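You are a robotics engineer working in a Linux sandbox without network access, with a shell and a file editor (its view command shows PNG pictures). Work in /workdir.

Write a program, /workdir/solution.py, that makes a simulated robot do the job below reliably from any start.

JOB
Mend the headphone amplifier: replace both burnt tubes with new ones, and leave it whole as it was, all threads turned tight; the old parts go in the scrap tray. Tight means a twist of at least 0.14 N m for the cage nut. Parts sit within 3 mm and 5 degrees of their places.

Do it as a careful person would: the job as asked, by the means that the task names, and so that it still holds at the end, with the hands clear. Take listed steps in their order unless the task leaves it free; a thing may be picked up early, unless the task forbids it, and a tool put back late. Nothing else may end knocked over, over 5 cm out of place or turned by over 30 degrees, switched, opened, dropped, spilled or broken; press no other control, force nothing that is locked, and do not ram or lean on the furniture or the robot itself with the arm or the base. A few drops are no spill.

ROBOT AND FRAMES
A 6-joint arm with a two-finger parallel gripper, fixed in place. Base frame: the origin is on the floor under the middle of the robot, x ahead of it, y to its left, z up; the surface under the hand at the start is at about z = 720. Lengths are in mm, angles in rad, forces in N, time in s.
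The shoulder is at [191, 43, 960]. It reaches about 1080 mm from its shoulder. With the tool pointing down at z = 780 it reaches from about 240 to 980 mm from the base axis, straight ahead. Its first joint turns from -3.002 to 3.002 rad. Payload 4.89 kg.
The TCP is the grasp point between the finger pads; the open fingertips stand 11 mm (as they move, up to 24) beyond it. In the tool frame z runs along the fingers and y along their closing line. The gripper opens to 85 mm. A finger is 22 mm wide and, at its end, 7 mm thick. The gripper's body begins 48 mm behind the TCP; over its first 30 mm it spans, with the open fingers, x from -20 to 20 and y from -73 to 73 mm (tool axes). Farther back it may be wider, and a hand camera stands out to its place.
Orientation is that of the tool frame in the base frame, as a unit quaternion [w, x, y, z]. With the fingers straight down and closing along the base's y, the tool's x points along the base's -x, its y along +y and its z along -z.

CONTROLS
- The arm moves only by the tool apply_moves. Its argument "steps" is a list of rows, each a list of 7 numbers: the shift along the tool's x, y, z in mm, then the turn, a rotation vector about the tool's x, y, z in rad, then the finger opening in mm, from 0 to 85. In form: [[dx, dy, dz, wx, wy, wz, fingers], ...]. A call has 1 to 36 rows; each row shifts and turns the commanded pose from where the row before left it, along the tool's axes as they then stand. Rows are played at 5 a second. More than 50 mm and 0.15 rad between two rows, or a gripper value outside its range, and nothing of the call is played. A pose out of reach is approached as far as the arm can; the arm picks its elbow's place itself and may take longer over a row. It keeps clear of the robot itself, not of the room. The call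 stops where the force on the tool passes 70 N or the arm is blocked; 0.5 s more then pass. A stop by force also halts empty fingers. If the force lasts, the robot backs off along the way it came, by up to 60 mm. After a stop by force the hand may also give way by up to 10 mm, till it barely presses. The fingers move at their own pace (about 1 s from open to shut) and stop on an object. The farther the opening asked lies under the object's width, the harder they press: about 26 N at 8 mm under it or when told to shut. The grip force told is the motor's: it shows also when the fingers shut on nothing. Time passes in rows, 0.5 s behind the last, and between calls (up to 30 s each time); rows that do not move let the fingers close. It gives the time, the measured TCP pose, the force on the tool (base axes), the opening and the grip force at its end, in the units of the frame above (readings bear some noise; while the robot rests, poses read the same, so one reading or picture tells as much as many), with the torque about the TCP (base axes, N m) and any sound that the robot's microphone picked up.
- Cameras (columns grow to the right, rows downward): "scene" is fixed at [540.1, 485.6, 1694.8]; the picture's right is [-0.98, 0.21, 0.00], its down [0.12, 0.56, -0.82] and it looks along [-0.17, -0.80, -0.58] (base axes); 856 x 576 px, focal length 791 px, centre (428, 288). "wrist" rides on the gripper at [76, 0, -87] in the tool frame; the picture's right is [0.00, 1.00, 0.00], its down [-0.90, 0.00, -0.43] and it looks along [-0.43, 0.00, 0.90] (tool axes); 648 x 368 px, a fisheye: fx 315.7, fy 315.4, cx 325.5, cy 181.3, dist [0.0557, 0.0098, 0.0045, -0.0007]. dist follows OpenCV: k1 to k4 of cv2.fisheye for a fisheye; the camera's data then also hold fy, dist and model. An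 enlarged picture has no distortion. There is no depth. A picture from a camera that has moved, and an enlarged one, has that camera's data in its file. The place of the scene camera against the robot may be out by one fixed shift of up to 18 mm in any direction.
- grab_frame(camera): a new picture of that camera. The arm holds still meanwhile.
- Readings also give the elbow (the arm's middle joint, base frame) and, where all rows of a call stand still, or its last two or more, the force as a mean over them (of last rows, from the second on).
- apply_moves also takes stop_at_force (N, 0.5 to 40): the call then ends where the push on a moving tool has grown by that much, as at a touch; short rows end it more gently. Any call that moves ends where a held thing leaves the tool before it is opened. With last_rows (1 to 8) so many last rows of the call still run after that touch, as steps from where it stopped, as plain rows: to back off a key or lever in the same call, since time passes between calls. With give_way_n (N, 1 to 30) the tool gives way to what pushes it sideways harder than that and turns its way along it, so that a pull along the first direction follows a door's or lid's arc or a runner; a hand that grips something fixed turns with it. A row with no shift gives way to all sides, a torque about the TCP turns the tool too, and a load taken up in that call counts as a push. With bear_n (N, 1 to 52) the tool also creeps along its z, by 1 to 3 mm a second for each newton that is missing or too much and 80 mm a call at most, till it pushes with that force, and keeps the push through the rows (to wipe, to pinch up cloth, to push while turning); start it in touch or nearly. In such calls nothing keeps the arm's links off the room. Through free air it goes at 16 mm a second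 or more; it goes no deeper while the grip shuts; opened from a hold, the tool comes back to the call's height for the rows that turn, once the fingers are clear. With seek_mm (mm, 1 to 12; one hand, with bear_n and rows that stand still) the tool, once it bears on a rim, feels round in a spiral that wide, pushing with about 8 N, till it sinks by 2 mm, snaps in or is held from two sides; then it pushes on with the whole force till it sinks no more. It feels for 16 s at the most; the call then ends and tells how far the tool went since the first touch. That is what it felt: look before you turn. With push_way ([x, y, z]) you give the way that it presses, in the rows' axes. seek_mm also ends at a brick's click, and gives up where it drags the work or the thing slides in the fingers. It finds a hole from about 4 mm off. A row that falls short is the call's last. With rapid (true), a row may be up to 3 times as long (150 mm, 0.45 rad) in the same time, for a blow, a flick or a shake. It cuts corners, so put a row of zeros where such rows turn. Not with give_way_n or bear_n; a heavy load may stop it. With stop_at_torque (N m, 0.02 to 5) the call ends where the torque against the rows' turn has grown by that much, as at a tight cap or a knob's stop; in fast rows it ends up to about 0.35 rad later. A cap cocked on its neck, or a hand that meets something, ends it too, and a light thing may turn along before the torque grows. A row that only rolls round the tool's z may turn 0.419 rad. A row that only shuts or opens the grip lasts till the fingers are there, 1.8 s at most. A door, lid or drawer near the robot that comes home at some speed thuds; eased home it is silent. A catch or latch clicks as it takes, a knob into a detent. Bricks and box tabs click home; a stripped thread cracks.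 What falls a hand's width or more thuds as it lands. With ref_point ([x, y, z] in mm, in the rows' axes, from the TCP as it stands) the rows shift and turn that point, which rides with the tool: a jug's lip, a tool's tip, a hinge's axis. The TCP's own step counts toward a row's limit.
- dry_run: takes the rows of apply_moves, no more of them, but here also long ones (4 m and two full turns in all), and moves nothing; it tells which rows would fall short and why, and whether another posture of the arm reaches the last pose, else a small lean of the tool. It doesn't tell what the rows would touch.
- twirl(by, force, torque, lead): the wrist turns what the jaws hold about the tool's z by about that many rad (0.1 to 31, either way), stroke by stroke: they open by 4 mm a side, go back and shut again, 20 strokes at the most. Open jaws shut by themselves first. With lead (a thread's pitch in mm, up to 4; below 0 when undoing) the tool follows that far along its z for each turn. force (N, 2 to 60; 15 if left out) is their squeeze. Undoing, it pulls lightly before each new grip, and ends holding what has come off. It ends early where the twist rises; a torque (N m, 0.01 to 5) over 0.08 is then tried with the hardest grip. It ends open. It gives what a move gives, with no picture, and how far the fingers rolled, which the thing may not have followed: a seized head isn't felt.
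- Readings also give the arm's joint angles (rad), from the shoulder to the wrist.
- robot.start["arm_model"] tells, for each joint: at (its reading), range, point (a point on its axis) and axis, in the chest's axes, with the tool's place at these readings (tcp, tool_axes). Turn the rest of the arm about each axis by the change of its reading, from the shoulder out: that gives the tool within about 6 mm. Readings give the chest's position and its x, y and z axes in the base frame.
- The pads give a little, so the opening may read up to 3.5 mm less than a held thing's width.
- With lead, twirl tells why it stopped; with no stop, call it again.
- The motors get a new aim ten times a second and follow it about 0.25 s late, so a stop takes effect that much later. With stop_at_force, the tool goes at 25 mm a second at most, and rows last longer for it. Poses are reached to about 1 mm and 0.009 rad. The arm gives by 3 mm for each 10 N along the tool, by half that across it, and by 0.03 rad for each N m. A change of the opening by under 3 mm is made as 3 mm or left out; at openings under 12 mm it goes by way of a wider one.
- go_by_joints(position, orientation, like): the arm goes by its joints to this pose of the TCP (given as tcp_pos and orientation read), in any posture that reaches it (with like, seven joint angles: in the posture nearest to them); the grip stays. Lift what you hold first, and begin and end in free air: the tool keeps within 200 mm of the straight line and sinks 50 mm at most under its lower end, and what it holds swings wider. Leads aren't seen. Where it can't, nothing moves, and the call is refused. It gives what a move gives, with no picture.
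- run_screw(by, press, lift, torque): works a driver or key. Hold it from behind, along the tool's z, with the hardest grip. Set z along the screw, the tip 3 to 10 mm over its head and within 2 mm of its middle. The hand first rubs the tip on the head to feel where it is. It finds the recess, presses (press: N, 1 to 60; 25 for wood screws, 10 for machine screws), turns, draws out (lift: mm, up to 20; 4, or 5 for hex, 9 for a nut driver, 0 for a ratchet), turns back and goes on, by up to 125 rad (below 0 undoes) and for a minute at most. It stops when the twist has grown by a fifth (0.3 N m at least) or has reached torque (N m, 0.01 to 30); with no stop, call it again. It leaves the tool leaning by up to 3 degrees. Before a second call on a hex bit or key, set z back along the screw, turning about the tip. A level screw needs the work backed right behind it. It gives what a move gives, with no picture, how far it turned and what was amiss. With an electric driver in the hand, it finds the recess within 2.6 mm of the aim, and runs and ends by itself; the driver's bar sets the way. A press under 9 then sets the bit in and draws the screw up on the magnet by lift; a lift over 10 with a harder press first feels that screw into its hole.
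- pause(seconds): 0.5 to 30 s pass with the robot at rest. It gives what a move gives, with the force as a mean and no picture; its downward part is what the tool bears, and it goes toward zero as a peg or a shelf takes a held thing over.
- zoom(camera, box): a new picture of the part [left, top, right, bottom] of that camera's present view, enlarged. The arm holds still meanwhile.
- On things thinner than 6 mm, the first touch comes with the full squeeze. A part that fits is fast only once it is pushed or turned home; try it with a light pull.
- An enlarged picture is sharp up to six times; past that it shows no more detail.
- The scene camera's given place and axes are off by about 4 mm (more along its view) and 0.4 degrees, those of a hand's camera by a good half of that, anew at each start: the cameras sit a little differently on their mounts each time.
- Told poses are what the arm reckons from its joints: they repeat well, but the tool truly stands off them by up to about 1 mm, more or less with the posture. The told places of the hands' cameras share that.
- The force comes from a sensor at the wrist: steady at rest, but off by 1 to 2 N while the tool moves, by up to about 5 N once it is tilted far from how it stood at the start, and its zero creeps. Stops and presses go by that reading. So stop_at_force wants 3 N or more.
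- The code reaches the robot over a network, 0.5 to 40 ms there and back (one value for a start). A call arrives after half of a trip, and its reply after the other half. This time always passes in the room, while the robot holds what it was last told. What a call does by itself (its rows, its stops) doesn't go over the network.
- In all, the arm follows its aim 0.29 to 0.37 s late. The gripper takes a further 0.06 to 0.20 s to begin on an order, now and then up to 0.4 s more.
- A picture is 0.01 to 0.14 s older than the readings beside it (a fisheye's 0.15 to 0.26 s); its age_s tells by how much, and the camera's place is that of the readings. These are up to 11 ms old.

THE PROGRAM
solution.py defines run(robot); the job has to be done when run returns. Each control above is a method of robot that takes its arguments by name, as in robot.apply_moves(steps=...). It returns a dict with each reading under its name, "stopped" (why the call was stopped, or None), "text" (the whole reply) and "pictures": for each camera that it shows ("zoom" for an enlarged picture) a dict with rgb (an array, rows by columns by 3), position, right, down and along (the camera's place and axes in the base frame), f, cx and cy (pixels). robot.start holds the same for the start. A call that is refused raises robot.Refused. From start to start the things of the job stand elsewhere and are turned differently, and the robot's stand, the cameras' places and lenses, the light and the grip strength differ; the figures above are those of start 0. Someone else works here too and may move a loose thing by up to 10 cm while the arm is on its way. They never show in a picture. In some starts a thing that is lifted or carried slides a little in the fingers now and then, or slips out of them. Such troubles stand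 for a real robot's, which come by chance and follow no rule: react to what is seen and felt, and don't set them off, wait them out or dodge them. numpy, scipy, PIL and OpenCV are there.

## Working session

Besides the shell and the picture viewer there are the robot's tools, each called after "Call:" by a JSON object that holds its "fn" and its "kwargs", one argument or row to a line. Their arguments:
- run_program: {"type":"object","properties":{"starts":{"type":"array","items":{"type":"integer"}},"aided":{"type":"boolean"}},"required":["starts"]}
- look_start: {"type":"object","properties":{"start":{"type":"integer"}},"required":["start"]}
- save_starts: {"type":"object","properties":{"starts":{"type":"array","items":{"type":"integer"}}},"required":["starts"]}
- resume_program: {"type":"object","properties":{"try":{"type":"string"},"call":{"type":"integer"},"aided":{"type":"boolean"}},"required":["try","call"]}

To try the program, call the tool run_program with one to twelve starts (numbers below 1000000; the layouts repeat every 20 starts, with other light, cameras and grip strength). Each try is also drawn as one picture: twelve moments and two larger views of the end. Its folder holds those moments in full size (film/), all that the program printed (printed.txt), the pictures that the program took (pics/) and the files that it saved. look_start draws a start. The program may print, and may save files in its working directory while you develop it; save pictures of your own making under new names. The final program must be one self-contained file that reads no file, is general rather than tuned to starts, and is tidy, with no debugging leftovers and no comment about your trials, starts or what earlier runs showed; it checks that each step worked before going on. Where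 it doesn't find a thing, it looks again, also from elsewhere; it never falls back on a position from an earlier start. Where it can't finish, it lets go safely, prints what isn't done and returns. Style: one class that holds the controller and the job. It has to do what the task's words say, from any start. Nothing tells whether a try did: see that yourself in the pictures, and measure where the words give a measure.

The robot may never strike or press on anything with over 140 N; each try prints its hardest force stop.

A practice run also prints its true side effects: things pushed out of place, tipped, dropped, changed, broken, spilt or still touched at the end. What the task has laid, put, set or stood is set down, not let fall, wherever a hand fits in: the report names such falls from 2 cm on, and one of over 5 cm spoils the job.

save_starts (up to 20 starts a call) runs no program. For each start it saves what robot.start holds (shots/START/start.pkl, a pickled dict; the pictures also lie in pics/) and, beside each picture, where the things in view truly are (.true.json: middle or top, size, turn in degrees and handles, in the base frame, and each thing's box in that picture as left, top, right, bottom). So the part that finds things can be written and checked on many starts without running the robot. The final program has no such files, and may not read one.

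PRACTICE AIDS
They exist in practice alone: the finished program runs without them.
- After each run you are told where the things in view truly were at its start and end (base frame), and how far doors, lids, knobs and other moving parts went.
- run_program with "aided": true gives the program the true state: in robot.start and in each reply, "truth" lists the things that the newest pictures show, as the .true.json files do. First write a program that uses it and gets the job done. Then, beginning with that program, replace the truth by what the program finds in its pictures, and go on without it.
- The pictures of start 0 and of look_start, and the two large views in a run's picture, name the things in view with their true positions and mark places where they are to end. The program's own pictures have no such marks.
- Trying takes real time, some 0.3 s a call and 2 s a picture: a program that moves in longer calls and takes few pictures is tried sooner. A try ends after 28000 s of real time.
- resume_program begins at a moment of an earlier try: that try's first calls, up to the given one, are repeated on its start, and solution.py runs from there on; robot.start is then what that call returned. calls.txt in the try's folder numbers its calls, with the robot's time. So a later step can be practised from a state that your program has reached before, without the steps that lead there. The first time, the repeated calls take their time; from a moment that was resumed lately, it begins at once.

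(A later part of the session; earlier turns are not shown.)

View /tmp/m0.png

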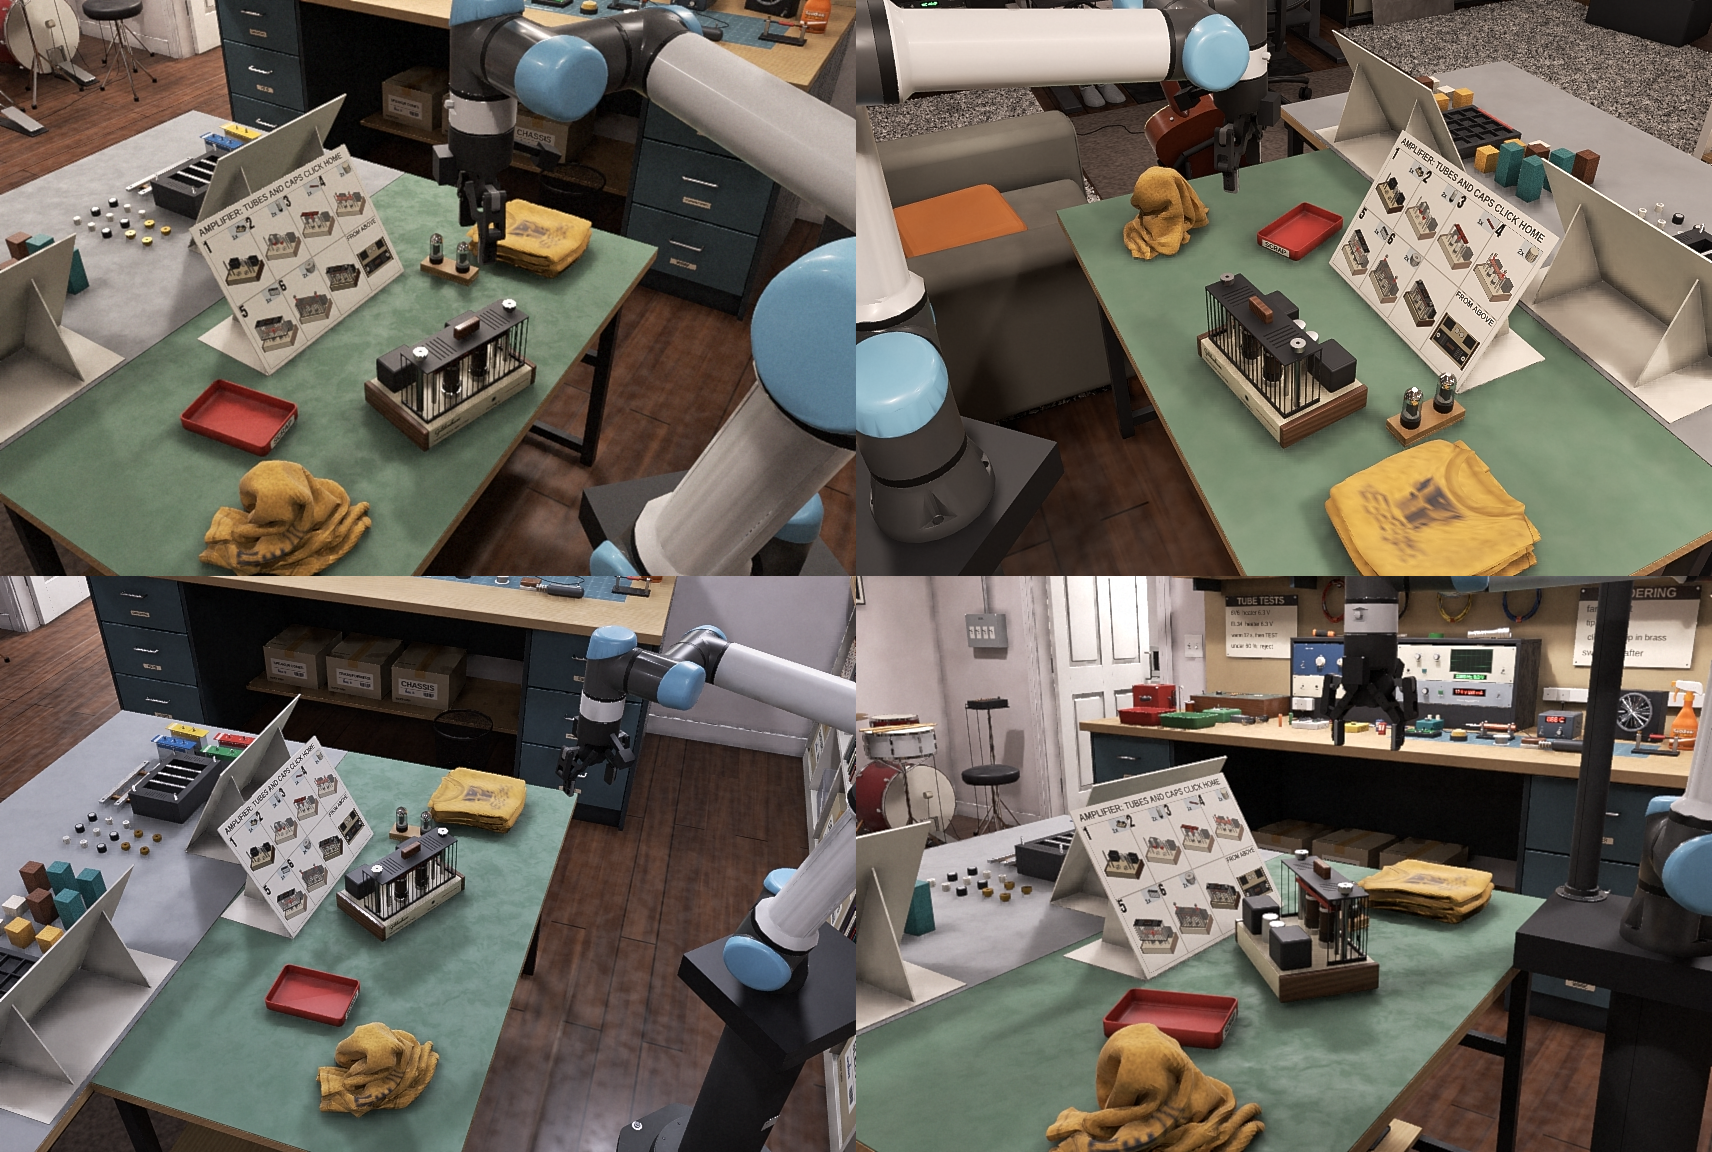

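View /tmp/m4.png

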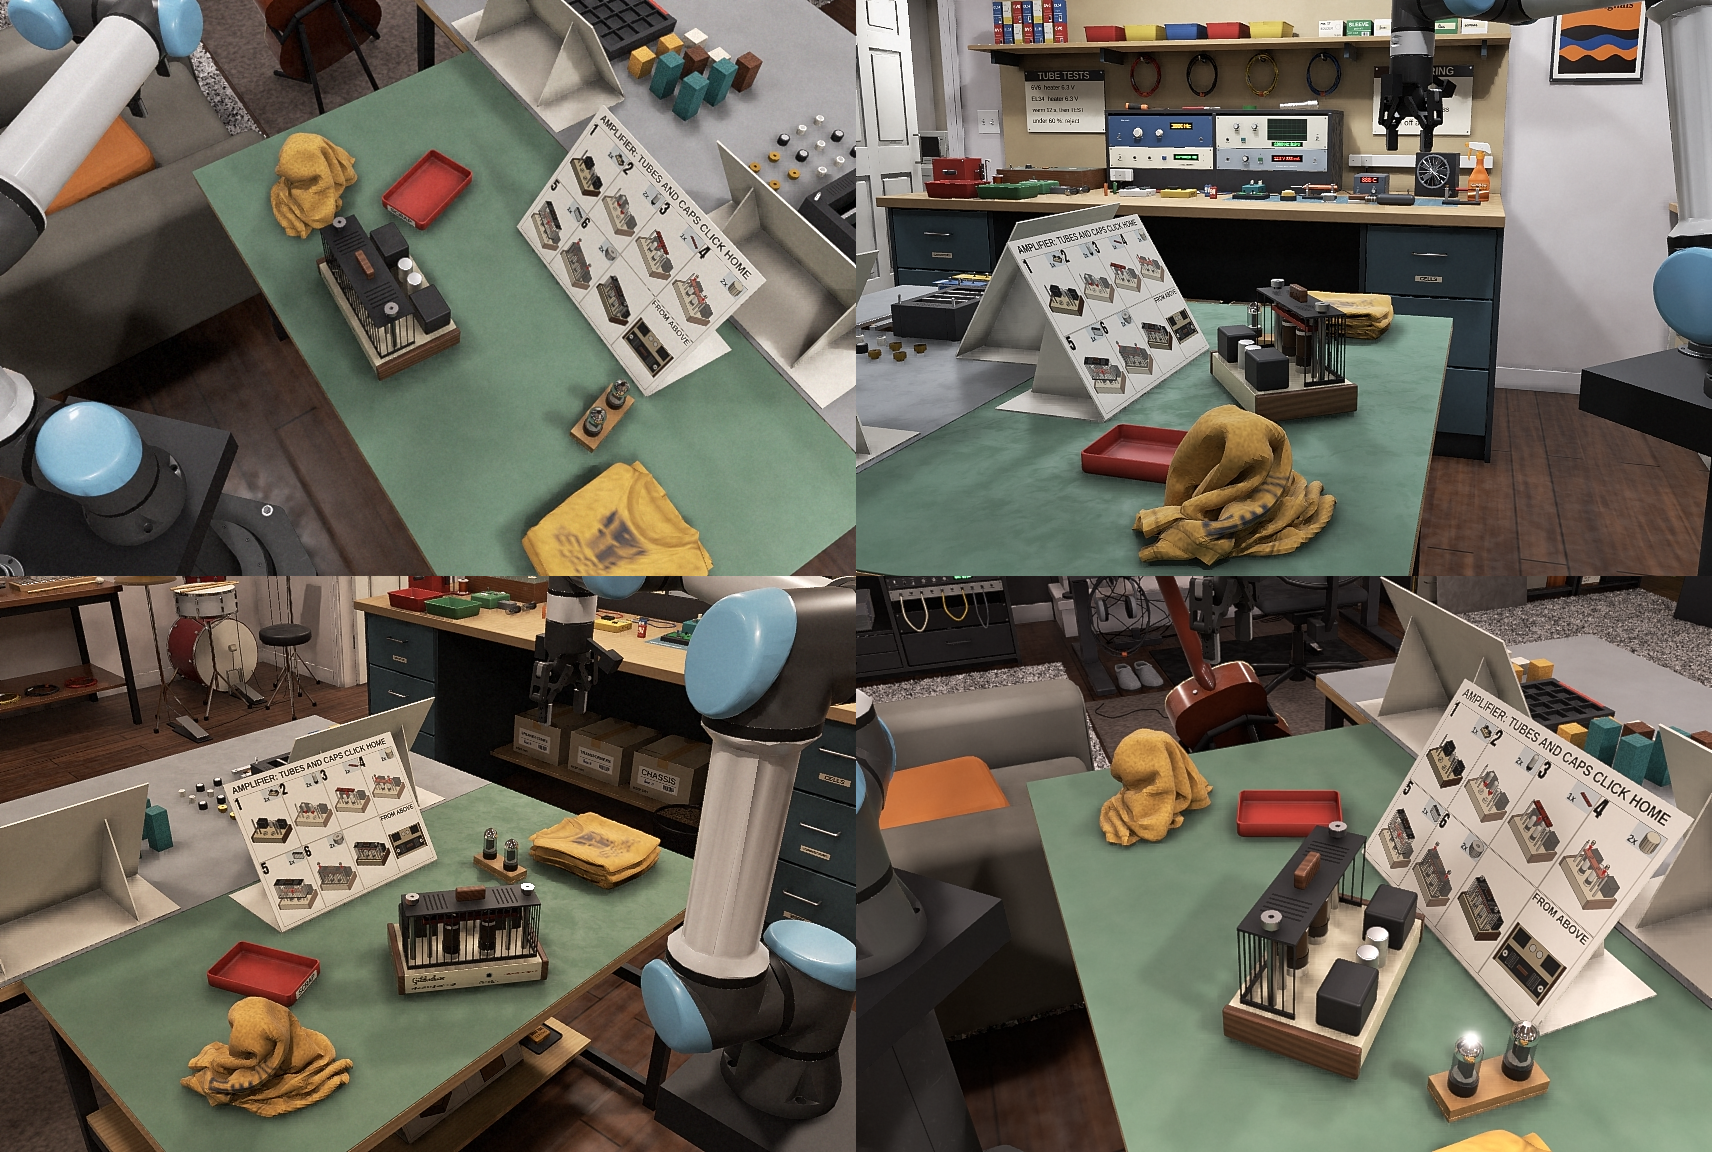

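View /tmp/m8.png

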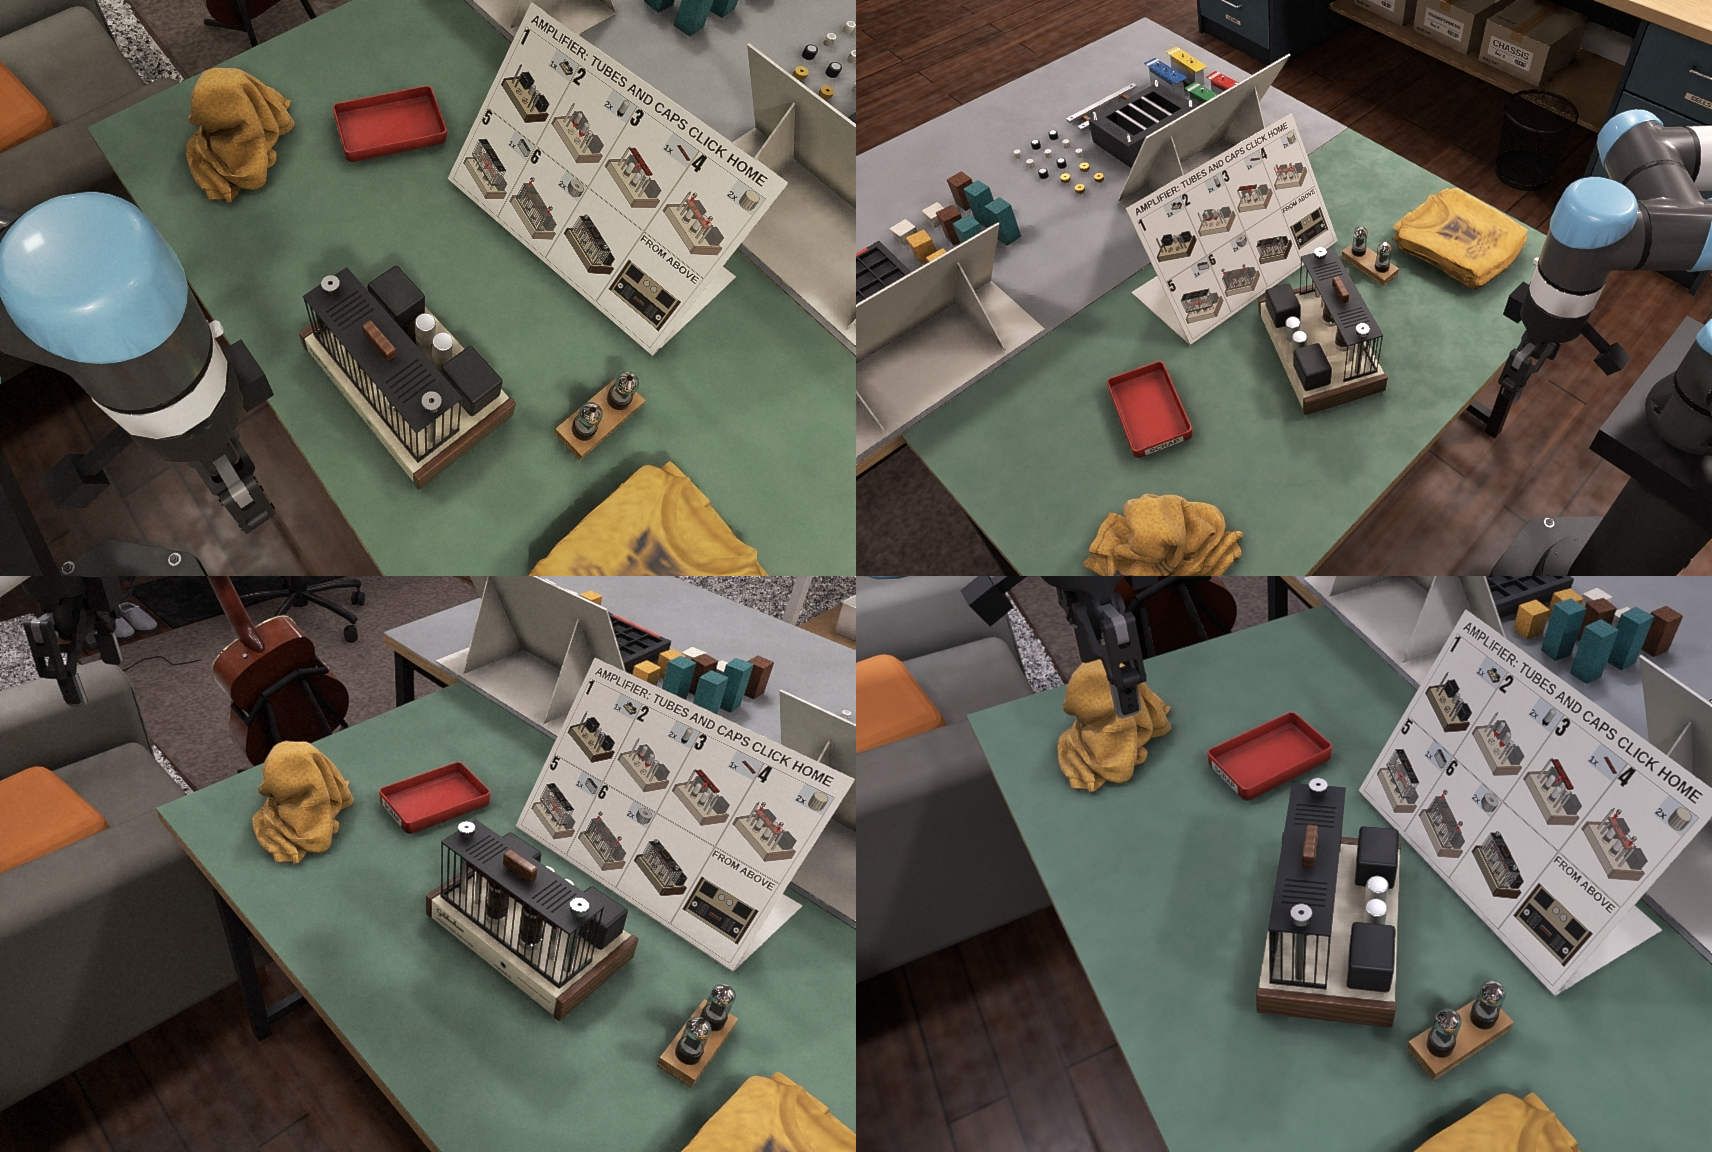

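View /tmp/m16.png

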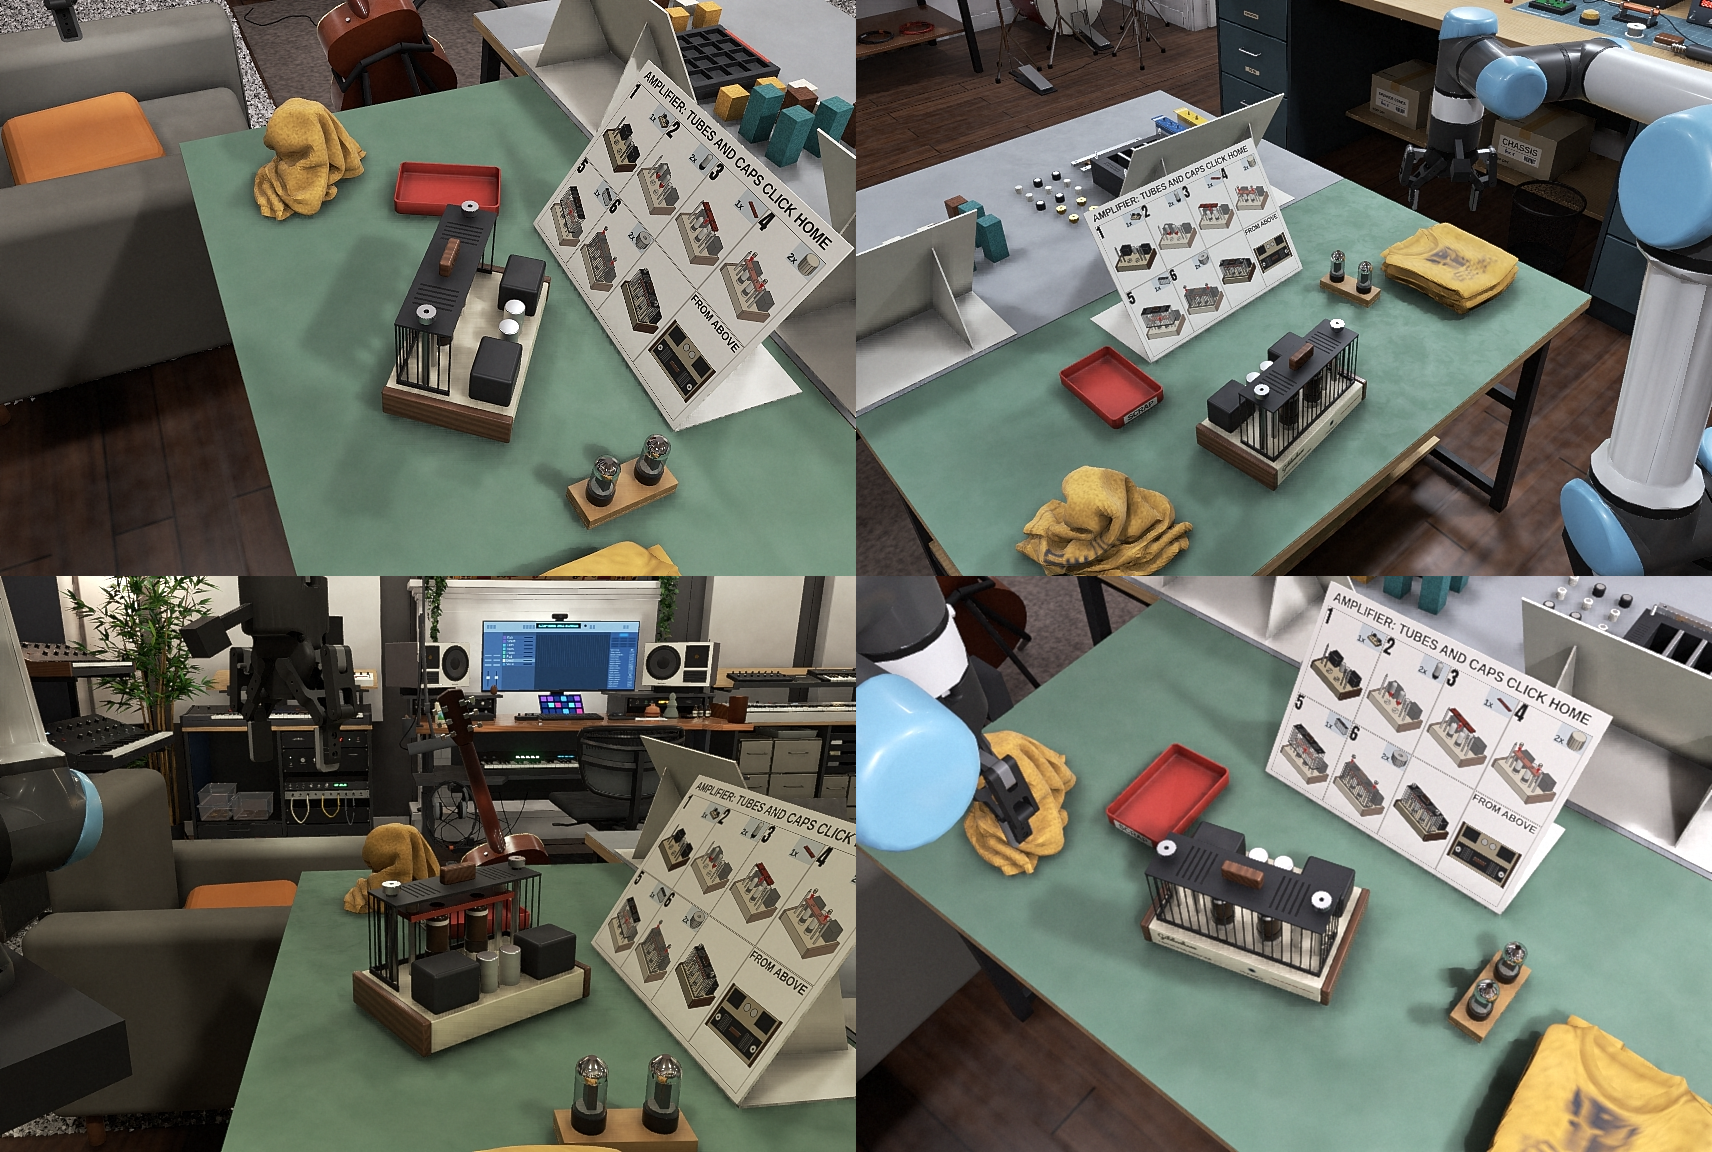

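```bash
cd /workdir; cat > solution.py <<'EOF'
import numpy as np
def run(robot):
    print(robot.start.keys())
    print(robot.start.get('truth'))
    for box in ([460,0,760,200],[400,80,700,280],[520,130,760,340],[280,240,520,430],[580,350,700,460]):
        r=robot.zoom(camera='scene',box=box)
        print(r.keys(), r['text'])
        p=r['pictures']['zoom']
        print({k:(v.shape if k=='rgb' else v) for k,v in p.items()})
    r=robot.zoom(camera='wrist',box=[224,100,424,260])
    p=r['pictures']['zoom']
    print({k:(v.shape if k=='rgb' else v) for k,v in p.items()})
    r=robot.grab_frame(camera='wrist')
    print(r.keys(), r['text'])
    print([m for m in dir(robot) if not m.startswith('_')])
EOF
```

```text
(no output)
```

Call:
{"fn": "run_program", "kwargs": {
  "starts": [19],
  "aided": true
}}

```text
start 19: the program ran to its end; ended at 0 s after 7 calls; force stops 0; side effects: none; picture: runs/002_start19/film.png
truly, at the start (base frame, mm): headphone amplifier middle [679.0, 49.0, 802.0], turned -74.0 degrees; tube cage middle [646.0, 39.0, 833.0], turned -74.0 degrees; new tube middle [740.0, -256.0, 770.0], turned -92.0 degrees; new tube middle [806.0, -258.0, 770.0], turned -92.0 degrees; cage nut middle [620.0, 135.0, 885.0], turned -74.0 degrees; cage nut middle [673.0, -56.0, 885.0], turned -74.0 degrees; burnt tube middle [638.0, 70.0, 807.0], turned -74.0 degrees; burnt tube middle [655.0, 9.0, 807.0], turned -74.0 degrees; scrap tray top [768.0, 290.0, 724.0], turned -86.0 degrees
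truly, at the end (base frame, mm): headphone amplifier middle [679.0, 49.0, 802.0], turned -74.0 degrees; tube retainer middle [646.0, 39.0, 848.0], turned -74.0 degrees; tube cage middle [646.0, 39.0, 833.0], turned -74.0 degrees; new tube middle [740.0, -256.0, 770.0], turned -92.0 degrees; new tube middle [806.0, -258.0, 770.0], turned -92.0 degrees; cage nut middle [620.0, 135.0, 885.0], turned -74.0 degrees; cage nut middle [673.0, -56.0, 885.0], turned -74.0 degrees; burnt tube middle [638.0, 70.0, 807.0], turned -74.0 degrees; burnt tube middle [655.0, 9.0, 807.0], turned -74.0 degrees; scrap tray top [768.0, 290.0, 724.0], turned -86.0 degrees
, 'tilt': 0, 'foot_top_z': [767.0, 847.0]}, {'name': 'scrap tray', 'top': [768.0, 290.0, 724.0], 'size': [100.0, 160.0], 'yaw': -86.0}]
dict_keys(['stopped', 'text', '2.85 times; it has an f, cx and cy of its own', 'truth', 'pictures']) 2.85 times; it has an f, cx and cy of its own
{'position': array([ 262.8, -308.4, 1660.4]), 'right': array([ 0.6035, -0.7974,  0.    ]), 'down': array([-0.6543, -0.4952, -0.5715]), 'along': array([ 0.4557,  0.3449, -0.8206]), 'f': 2257.8, 'cx': -91.3, 'cy': 821.8, 'age_s': 0.034, 'rgb': (576, 856, 3)}
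dict_keys(['stopped', 'text', '2.85 times; it has an f, cx and cy of its own', 'truth', 'pictures']) 2.85 times; it has an f, cx and cy of its own
{'position': array([ 262.8, -308.4, 1660.4]), 'right': array([ 0.6035, -0.7974,  0.    ]), 'down': array([-0.6543, -0.4952, -0.5715]), 'along': array([ 0.4557,  0.3449, -0.8206]), 'f': 2257.8, 'cx': 79.9, 'cy': 596.2, 'age_s': 0.02, 'rgb': (576, 856, 3)}
dict_keys(['stopped', 'text', '2.74 times; it has an f, cx and cy of its own', 'truth', 'pictures']) 2.74 times; it has an f, cx and cy of its own
{'position': array([ 262.8, -308.4, 1660.4]), 'right': array([ 0.6035, -0.7974,  0.    ]), 'down': array([-0.6543, -0.4952, -0.5715]), 'along': array([ 0.4557,  0.3449, -0.8206]), 'f': 2170.4, 'cx': -153.5, 'cy': 433.4, 'age_s': 0.04, 'rgb': (576, 856, 3)}
dict_keys(['stopped', 'text', '3.03 times; it has an f, cx and cy of its own', 'truth', 'pictures']) 3.03 times; it has an f, cx and cy of its own
{'position': array([ 262.8, -308.4, 1660.4]), 'right': array([ 0.6035, -0.7974,  0.    ]), 'down': array([-0.6543, -0.4952, -0.5715]), 'along': array([ 0.4557,  0.3449, -0.8206]), 'f': 2398.8, 'cx': 512.9, 'cy': 145.5, 'age_s': 0.037, 'rgb': (576, 856, 3)}
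dict_keys(['stopped', 'text', '5.24 times; it has an f, cx and cy of its own', 'truth', 'pictures']) 5.24 times; it has an f, cx and cy of its own
{'position': array([ 262.8, -308.4, 1660.4]), 'right': array([ 0.6035, -0.7974,  0.    ]), 'down': array([-0.6543, -0.4952, -0.5715]), 'along': array([ 0.4557,  0.3449, -0.8206]), 'f': 4143.4, 'cx': -682.1, 'cy': -324.7, 'age_s': 0.047, 'rgb': (576, 856, 3)}
{'position': array([ 368.3,  149.3, 1218. ]), 'right': array([-1.5e-03,  1.0e+00, -7.0e-04]), 'down': array([0.9022, 0.0016, 0.4313]), 'along': array([ 0.4313,  0.    , -0.9022]), 'f': 975.4, 'cx': 328.8, 'cy': 328.2, 'age_s': 0.176, 'rgb': (648, 648, 3)}
dict_keys(['stopped', 'text', 'taken', 'truth', 'pictures']) taken
['Refused', 'start']
```

```bash
cd /workdir; ls -R runs/002_start19; cat runs/002_start19/calls.txt; head -c 600 runs/002_start19/printed.txt;  python3 -c "
from PIL import Image
import glob
f=sorted(glob.glob('runs/002_start19/pics/*zoom*.png'));print(f)
im=Image.new('RGB',(856*2,576*2))
for i in range(4):
    im.paste(Image.open(f[[0,1,2,4][i]]),((i%2)*856,(i//2)*576))
im.save('/tmp/a.png')
"
```

```text
runs/002_start19:
calls.txt
film
film.png
pics
printed.txt
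solution.py

runs/002_start19/film:
00_0s.png
01_0s.png
02_0s.png
03_0s.png
04_0s.png
05_0s.png
06_0s.png
07_0s.png
08_0s.png
09_0s.png
10_0s.png
11_0s.png

runs/002_start19/pics:
000_scene.json
000_scene.png
000_wrist.json
000_wrist.png
001_zoom.json
001_zoom.png
002_zoom.json
002_zoom.png
003_zoom.json
003_zoom.png
004_zoom.json
004_zoom.png
005_zoom.json
005_zoom.png
006_zoom.json
006_zoom.png
007_wrist.json
007_wrist.png
1 0.0 s zoom
2 0.1 s zoom
3 0.1 s zoom
4 0.1 s zoom
5 0.1 s zoom
6 0.1 s zoom
7 0.1 s grab_frame
dict_keys(['stopped', 'text', 'time_s', 'tcp_pos', 'orientation', 'force', 'torque', 'finger_gap', 'gripper_force', 'joint angles', 'elbow', 'chest position', 'chest axes', 'truth', 'pictures', 'arm_model'])
[{'name': 'headphone amplifier', 'centre': [679.0, 49.0, 802.0], 'size': [264.0, 164.0, 164.0], 'yaw': -74.0, 'tilt': 0, 'foot_top_z': [720.0, 884.0]}, {'name': 'tube cage', 'centre': [646.0, 39.0, 833.0], 'size': [228.0, 68.0, 132.0], 'yaw': -74.0, 'tilt': 0, 'foot_top_z': [767.0, 899.0]}, {'name': 'new tube', 'centre': [740.0, -256.0, 770.0], 'size': [32.0, 32.0, 80.0], 'yaw': -92.0, 'ti['runs/002_start19/pics/001_zoom.png', 'runs/002_start19/pics/002_zoom.png', 'runs/002_start19/pics/003_zoom.png', 'runs/002_start19/pics/004_zoom.png', 'runs/002_start19/pics/005_zoom.png', 'runs/002_start19/pics/006_zoom.png']
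```

View /tmp/a.png

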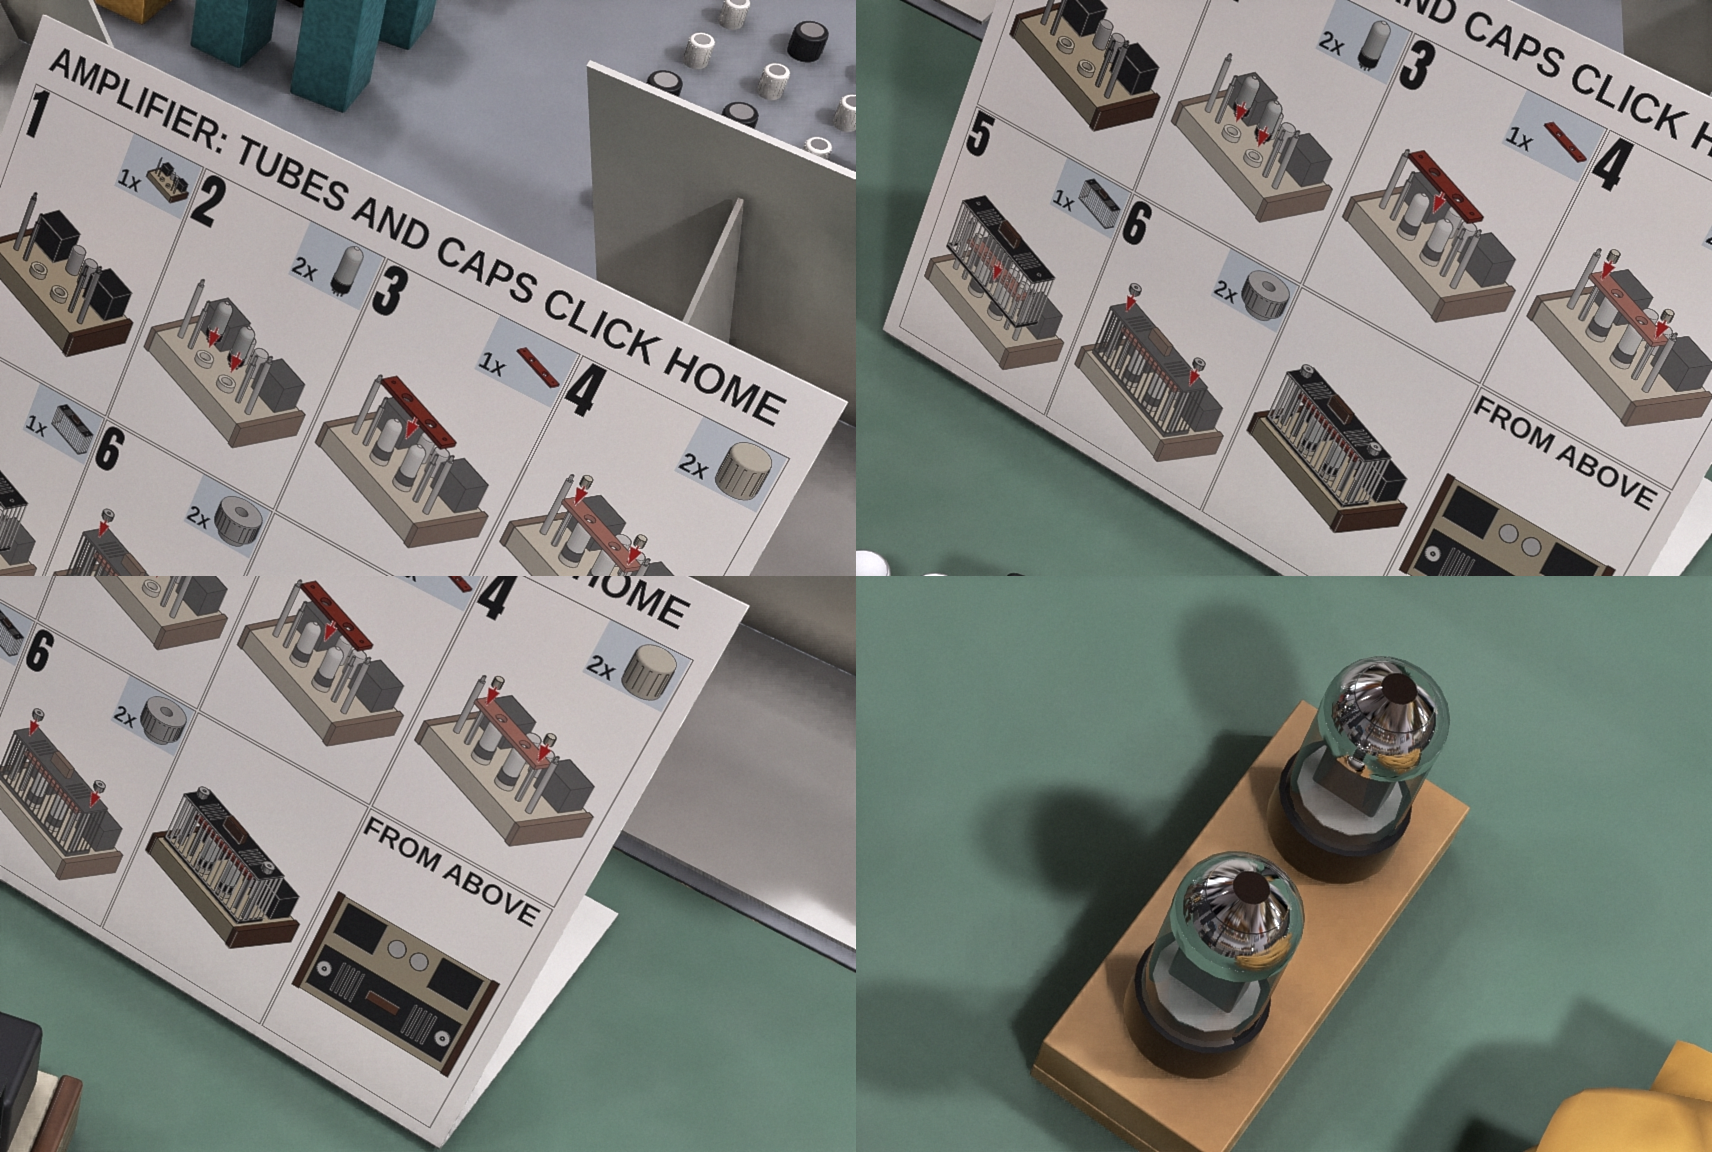

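```bash
mkdir -p /workdir/dev; cd /workdir; cat > dev/base.py <<'EOF'
import numpy as np, pickle, cv2
from scipy.spatial.transform import Rotation as Rot
def Rz(a): return Rot.from_rotvec([0,0,a]).as_matrix()
DOWN=np.diag([-1.,1.,-1.])
def wrap(a): return (a+np.pi)%(2*np.pi)-np.pi
class Dev:
    def __init__(s,robot):
        s.robot=robot; s.n=0; s.truth={}; s.grip=85.; s.take(robot.start); s.grip=min(85.,s.gap); s.log=[]
    def take(s,r):
        s.last=r
        if 'tcp_pos' in r:
            s.p=np.array(r['tcp_pos'],float); q=r['orientation']; s.R=Rot.from_quat([q[1],q[2],q[3],q[0]]).as_matrix()
            s.gap=r['finger_gap']; s.q=r['joint angles']; s.F=np.array(r['force']); s.T=np.array(r['torque'])
        if 'truth' in r: s.things=r['truth']
        return r
    def call(s,name,show=True,**k):
        r=s.take(getattr(s.robot,name)(**k)); s.n+=1
        if show and 'tcp_pos' in r:
            extra={a:b for a,b in r.items() if a not in('text','pictures','truth','tcp_pos','orientation','force','torque','finger_gap','gripper_force','joint angles','elbow','chest position','chest axes','time_s','stopped')}
            print(s.n,name,'t',r['time_s'],'p',r['tcp_pos'],'yaw %.1f'%np.degrees(s.yaw()),'F',r['force'],'T',r['torque'],'gap',r['finger_gap'],r['gripper_force'],'j7',s.q[6],'|',r['stopped'],extra, list(r.get('pictures',{})))
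        return r
    def yaw(s):
        M=s.R@DOWN; return np.arctan2(M[1,0],M[0,0])
    def get(s,name): return [t for t in s.things if t['name']==name]
    def rows(s,p,yaw=None,step=45.,R=None,grip=None,turn=0.14):
        if grip is not None: s.grip=grip
        p=np.array(p,float)
        y0=s.yaw()
        if yaw is None: yaw=y0
        az0=np.arctan2(s.p[1],s.p[0]-60); az1=np.arctan2(p[1],p[0]-60)
        dy=(az1+wrap(yaw-az1))-(az0+wrap(y0-az0))
        tilt0=Rot.from_matrix((Rz(y0)@DOWN).T@s.R).as_rotvec()
        tilt1=np.zeros(3) if R is None else np.array(R,float)
        n=int(max(1,np.ceil(np.linalg.norm(p-s.p)/step),np.ceil((abs(dy)+np.linalg.norm(tilt1-tilt0))/turn)))
        out=[];pp,RR=s.p,s.R
        for i in range(1,n+1):
            f=i/n; pn=s.p+(p-s.p)*f; Rn=Rz(y0+dy*f)@DOWN@Rot.from_rotvec(tilt0+(tilt1-tilt0)*f).as_matrix()
            out.append([*map(float,RR.T@(pn-pp)),*map(float,Rot.from_matrix(RR.T@Rn).as_rotvec()),float(s.grip)]); pp,RR=pn,Rn
        return out
    def go(s,p,yaw=None,step=45.,R=None,grip=None,**k):
        rows=s.rows(p,yaw,step,R,grip)
        while rows:
            r=s.call('apply_moves',steps=rows[:36],**k); rows=rows[36:]
            if r['stopped']: break
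        return r
    def jaws(s,g,n=1):
        s.grip=g; return s.call('apply_moves',steps=[[0,0,0,0,0,0,float(g)]]*n)
    def snap(s,tag,box=None,cam='wrist'):
        r=s.call('zoom',camera=cam,box=[float(b) for b in box]) if box is not None else s.call('grab_frame',camera=cam)
        pic=r['pictures']['zoom' if box is not None else cam]
        d=dict(pic); d.update(p=s.p,R=s.R,gap=s.gap,truth=r.get('truth'),box=box)
        cv2.imwrite(f'x_{tag}.png',pic['rgb'][:,:,::-1]); d.pop('rgb'); pickle.dump(d,open(f'x_{tag}.pkl','wb'))
        return pic
    def pix(s,P):
        c=s.p+s.R@[76,0,-87]; v=s.R.T@(np.array(P)-c)
        x,y,z=v[1],v@[-0.9027,0,-0.4305],v@[-0.4305,0,0.9027]
        r=np.hypot(x,y); th=np.arctan2(r,z); td=th*(1+0.0557*th**2+0.0098*th**4)
        return np.array([325.5+315.7*td*x/max(r,1e-9),181.3+315.4*td*y/max(r,1e-9)])
    def zoomat(s,tag,P,half=54):
        u=s.pix(P); u=np.clip(u,[half,half],[648-half,368-half])
        return s.snap(tag,[u[0]-half,u[1]-half,u[0]+half,u[1]+half])
    def zscene(s,tag,P,half=72):
        c=s.robot.start['pictures'].get('scene') or s.scene
        v=np.array(P)-c['position']; u=c['cx']+c['f']*(v@c['right'])/(v@c['along']); w=c['cy']+c['f']*(v@c['down'])/(v@c['along'])
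        return s.snap(tag,[max(0,u-half),max(0,w-half*.67),min(856,u+half),min(576,w+half*.67)],'scene')
EOF
cat > dev/e1.py <<'EOF'
def run(robot):
    d=Dev(robot)
    amp=d.get('headphone amplifier')[0]; nuts=[np.array(t['centre']) for t in d.get('cage nut')]
    cage=np.array(d.get('tube cage')[0]['centre'])
    ay=np.arctan2(*(nuts[1]-nuts[0])[[1,0]])
    if abs(wrap(ay-np.radians(amp['yaw'])))>1: ay=wrap(ay+np.pi)
    A=lambda x,y,z: np.array([cage[0],cage[1],0])+Rz(ay)@[x,y,z]
    d.go(A(0,0,1050),ay+np.pi/2); print(d.last['text'])
    d.snap('top'); d.snap('topz',[140,0,508,368])
    d.go(A(0,0,1050),ay)
    d.snap('top2')
    d.go(A(99,0,930),ay,grip=40)
    d.go(A(99,0,930),ay)
    d.snap('nut'); d.zoomat('nutz',A(99,0,892))
    d.go(A(99,0,891),ay,step=10,stop_at_force=6)
    d.snap('nut2');d.zscene('nuts',A(99,0,892))
    r=d.call('twirl',by=-20.,force=30,lead=-1.5); print(r['text'])
    d.snap('nut3');d.zscene('nuts3',A(99,0,892))
    d.go(d.p+[0,0,25],step=5,stop_at_force=8)
    d.snap('nut4');d.zscene('nuts4',A(99,0,892)); d.zoomat('nut4z',d.p+[0,0,-15],80)
    print(d.things)
EOF
cat dev/base.py dev/e1.py > solution.py
```

```text
(no output)
```

Call:
{"fn": "run_program", "kwargs": {
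  "starts": [19],
  "aided": true
}}

```text
start 19: the program ran to its end; ended at 81 s after 19 calls; force stops 0; side effects: none; picture: runs/003_start19/film.png
truly, at the start (base frame, mm): headphone amplifier middle [679.0, 49.0, 802.0], turned -74.0 degrees; tube cage middle [646.0, 39.0, 833.0], turned -74.0 degrees; new tube middle [740.0, -256.0, 770.0], turned -92.0 degrees; new tube middle [806.0, -258.0, 770.0], turned -92.0 degrees; cage nut middle [620.0, 135.0, 885.0], turned -74.0 degrees; cage nut middle [673.0, -56.0, 885.0], turned -74.0 degrees; burnt tube middle [638.0, 70.0, 807.0], turned -74.0 degrees; burnt tube middle [655.0, 9.0, 807.0], turned -74.0 degrees; scrap tray top [768.0, 290.0, 724.0], turned -86.0 degrees
truly, at the end (base frame, mm): headphone amplifier middle [679.0, 49.0, 802.0], turned -74.0 degrees; tube cage middle [646.0, 39.0, 833.0], turned -74.0 degrees; new tube middle [740.0, -256.0, 770.0], turned -92.0 degrees; new tube middle [806.0, -258.0, 770.0], turned -92.0 degrees; cage nut middle [620.0, 135.0, 885.0], turned -74.0 degrees; cage nut middle [673.0, -56.0, 887.0], turned 136.0 degrees; scrap tray top [768.0, 290.0, 724.0], turned -86.0 degrees; tube stand middle [773.0, -257.0, 730.0], turned -92.0 degrees; amplifier leaflet middle [994.0, -1.0, 853.0], turned -92.0 degrees; scrap tray middle [768.0, 290.0, 734.0], turned -86.0 degrees; folded tour t-shirt middle [681.0, -441.0, 772.0], turned -90.0 degrees; folded tour t-shirt middle [677.0, -439.0, 751.0], turned -89.0 degrees; folded tour t-shirt middle [677.0, -445.0, 730.0], turned -91.0 degrees
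403, 0.0, 1.712, 2.11, 1.573, -2.674]
elbow: [221.1, -44.0, 1350.9]
chest position: [-0.1, 0.2, 960.0]
chest axes: [[1.0, 0.0, 0.0], [0.0, 1.0, 0.0], [0.0, 0.0, 1.0]]
fingers rolled: -16.232
strokes: 6
16 apply_moves t 80.7 p [673.0, -55.4, 930.4] yaw 135.5 F [0.1, -0.3, -0.1] T [0.03, 0.04, -0.01] gap 40.5 0.0 j7 -2.674 | None {"joints allow a turn about the tool's z of": [5.585, -0.349]} []
[{'name': 'headphone amplifier', 'centre': [679.0, 49.0, 802.0], 'size': [264.0, 164.0, 164.0], 'yaw': -74.0, 'tilt': 0, 'foot_top_z': [720.0, 884.0]}, {'name': 'tube cage', 'centre': [646.0, 39.0, 833.0], 'size': [228.0, 68.0, 132.0], 'yaw': -74.0, 'tilt': 0, 'foot_top_z': [767.0, 899.0]}, {'name': 'new tube', 'centre': [740.0, -256.0, 770.0], 'size': [32.0, 32.0, 80.0], 'yaw': -92.0, 'tilt': 0, 'foot_top_z': [730.0, 810.0]}, {'name': 'new tube', 'centre': [806.0, -258.0, 770.0], 'size': [32.0, 32.0, 80.0], 'yaw': -92.0, 'tilt': 0, 'foot_top_z': [730.0, 810.0]}, {'name': 'cage nut', 'centre': [620.0, 135.0, 885.0], 'size': [22.0, 22.0, 15.0], 'yaw': -74.0, 'tilt': 0, 'foot_top_z': [877.0, 892.0]}, {'name': 'cage nut', 'centre': [673.0, -56.0, 887.0], 'size': [22.0, 22.0, 15.0], 'yaw': 136.0, 'tilt': 0, 'foot_top_z': [880.0, 895.0]}, {'name': 'burnt tube', 'centre': [638.0, 70.0, 807.0], 'size': [32.0, 32.0, 80.0], 'yaw': -74.0, 'tilt': 0, 'foot_top_z': [767.0, 847.0]}, {'name': 'burnt tube', 'centre': [655.0, 9.0, 807.0], 'size': [32.0, 32.0, 80.0], 'yaw': -74.0, 'tilt': 0, 'foot_top_z': [767.0, 847.0]}, {'name': 'scrap tray', 'top': [768.0, 290.0, 724.0], 'size': [100.0, 160.0], 'yaw': -86.0}, {'name': 'tube stand', 'centre': [773.0, -257.0, 730.0], 'size': [48.0, 120.0, 20.0], 'yaw': -92.0, 'tilt': 0, 'foot_top_z': [720.0, 740.0]}, {'name': 'amplifier leaflet', 'centre': [994.0,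 -1.0, 853.0], 'size': [420.0, 193.0, 265.0], 'yaw': -92.0, 'tilt': 0, 'foot_top_z': [720.0, 985.0]}, {'name': 'scrap tray', 'centre': [768.0, 290.0, 734.0], 'size': [110.0, 170.0, 28.0], 'yaw': -86.0, 'tilt': 0, 'foot_top_z': [720.0, 748.0]}, {'name': 'folded tour t-shirt', 'centre': [681.0, -441.0, 772.0], 'size': [215.0, 244.0, 21.0], 'yaw': -90.0, 'tilt': 0, 'foot_top_z': [760.0, 784.0]}, {'name': 'folded tour t-shirt', 'centre': [677.0, -439.0, 751.0], 'size': [215.0, 244.0, 21.0], 'yaw': -89.0, 'tilt': 0, 'foot_top_z': [739.0, 763.0]}, {'name': 'folded tour t-shirt', 'centre': [677.0, -445.0, 730.0], 'size': [215.0, 244.0, 21.0], 'yaw': -91.0, 'tilt': 0, 'foot_top_z': [720.0, 741.0]}]
```

```bash
cd /workdir; cut -c1-330 runs/003_start19/printed.txt | head -60; ls runs/003_start19 runs/003_start19/pics; cat > dev/mont.py <<'EOF'
import sys,cv2,numpy as np
def mont(files,out='/tmp/a.png',h=430,w=1500):
    ims=[cv2.imread(f) if isinstance(f,str) else f for f in files]
    ims=[cv2.resize(i,(int(i.shape[1]*h/i.shape[0]),h),interpolation=cv2.INTER_AREA) for i in ims]
    rows=[[]];x=0
    for i in ims:
        if x+i.shape[1]>w and rows[-1]: rows.append([]);x=0
        rows[-1].append(i);x+=i.shape[1]
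    W=max(sum(i.shape[1] for i in r) for r in rows)
    cv2.imwrite(out,np.vstack([np.hstack(r+[np.zeros((h,W-sum(i.shape[1] for i in r),3),np.uint8)]) for r in rows]))
if __name__=='__main__':
    mont(sys.argv[3:],h=int(sys.argv[1]),w=int(sys.argv[2]))
EOF
```

```text
1 apply_moves t 1.9 p [645.8, 38.1, 1049.5] yaw 15.5 F [0.2, -0.6, 0.3] T [0.05, 0.0, -0.04] gap 85.3 0.1 j7 -0.435 | None {"joints allow a turn about the tool's z of": [3.491, -2.618]} []
time_s: 1.9
tcp_pos: [645.8, 38.1, 1049.5]
orientation: [-0.001, -0.135, 0.991, -0.002]
force: [0.2, -0.6, 0.3]
torque: [0.05, 0.0, -0.04]
finger_gap: 85.3
gripper_force: 0.1
joint angles: [-0.164, 0.211, 0.0, 1.574, 1.784, 1.574, -0.435]
elbow: [149.1, -8.0, 1375.9]
joints allow a turn about the tool's z of: [3.491, -2.618]
chest position: [0.0, 0.2, 960.0]
chest axes: [[1.0, -0.0001, -0.0001], [0.0001, 1.0, 0.0], [0.0001, 0.0, 1.0]]
4 apply_moves t 5.0 p [646.6, 39.9, 1049.5] yaw -74.5 F [0.0, -0.4, 0.2] T [0.03, 0.0, 0.01] gap 85.3 0.0 j7 1.136 | None {"joints allow a turn about the tool's z of": [1.92, -4.189]} []
6 apply_moves t 6.5 p [672.0, -56.5, 930.4] yaw -74.4 F [0.0, -0.2, 0.0] T [0.0, 0.0, -0.01] gap 40.0 0.1 j7 0.988 | None {"joints allow a turn about the tool's z of": [1.92, -4.014]} []
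7 apply_moves t 7.3 p [671.9, -56.5, 930.3] yaw -74.4 F [0.0, -0.2, -0.2] T [0.01, -0.01, -0.02] gap 40.0 0.0 j7 0.988 | None {"joints allow a turn about the tool's z of": [1.92, -4.014]} []
10 apply_moves t 9.6 p [672.7, -56.5, 900.1] yaw -74.5 F [-0.2, -0.2, 1.3] T [-0.03, -0.02, 0.01] gap 40.5 0.1 j7 0.986 | stopped in row 4: the force on the tool changed by as much as was asked; the commanded pose now lies on the row's line, as far along as the tool got {"joints allow a turn about the tool's z of": [1.92, -4.014
13 twirl t 79.0 p [673.0, -55.3, 905.1] yaw 135.5 F [0.4, -1.0, 0.5] T [0.12, 0.04, 0.01] gap 32.3 0.1 j7 -2.674 | None {'mean force': [0.27, -0.69, 0.41], 'fingers rolled': -16.232, 'strokes': 6} []
time_s: 79.0
tcp_pos: [673.0, -55.3, 905.1]
orientation: [0.001, 0.926, -0.379, -0.003]
force: [0.4, -1.0, 0.5]
mean force: [0.27, -0.69, 0.41]
torque: [0.12, 0.04, 0.01]
finger_gap: 32.3
gripper_force: 0.1
joint angles: [-0.309, 0.403, 0.0, 1.712, 2.11, 1.573, -2.674]
elbow: [221.1, -44.0, 1350.9]
chest position: [-0.1, 0.2, 960.0]
chest axes: [[1.0, 0.0, 0.0], [0.0, 1.0, 0.0], [0.0, 0.0, 1.0]]
fingers rolled: -16.232
strokes: 6
16 apply_moves t 80.7 p [673.0, -55.4, 930.4] yaw 135.5 F [0.1, -0.3, -0.1] T [0.03, 0.04, -0.01] gap 40.5 0.0 j7 -2.674 | None {"joints allow a turn about the tool's z of": [5.585, -0.349]} []
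[{'name': 'headphone amplifier', 'centre': [679.0, 49.0, 802.0], 'size': [264.0, 164.0, 164.0], 'yaw': -74.0, 'tilt': 0, 'foot_top_z': [720.0, 884.0]}, {'name': 'tube cage', 'centre': [646.0, 39.0, 833.0], 'size': [228.0, 68.0, 132.0], 'yaw': -74.0, 'tilt': 0, 'foot_top_z': [767.0, 899.0]}, {'name': 'new tube', 'centre': [740.0,
runs/003_start19:
calls.txt
film
film.png
pics
printed.txt
solution.py
x_nut.pkl
x_nut.png
x_nut2.pkl
x_nut2.png
x_nut3.pkl
x_nut3.png
x_nut4.pkl
x_nut4.png
x_nut4z.pkl
x_nut4z.png
x_nuts.pkl
x_nuts.png
x_nuts3.pkl
x_nuts3.png
x_nuts4.pkl
x_nuts4.png
x_nutz.pkl
x_nutz.png
x_top.pkl
x_top.png
x_top2.pkl
x_top2.png
x_topz.pkl
x_topz.png

runs/003_start19/pics:
000_scene.json
000_scene.png
000_wrist.json
000_wrist.png
002_wrist.json
002_wrist.png
003_zoom.json
003_zoom.png
005_wrist.json
005_wrist.png
009_wrist.json
009_wrist.png
010_zoom.json
010_zoom.png
012_wrist.json
012_wrist.png
013_zoom.json
013_zoom.png
016_wrist.json
016_wrist.png
017_zoom.json
017_zoom.png
019_wrist.json
019_wrist.png
020_zoom.json
020_zoom.png
021_zoom.json
021_zoom.png
```

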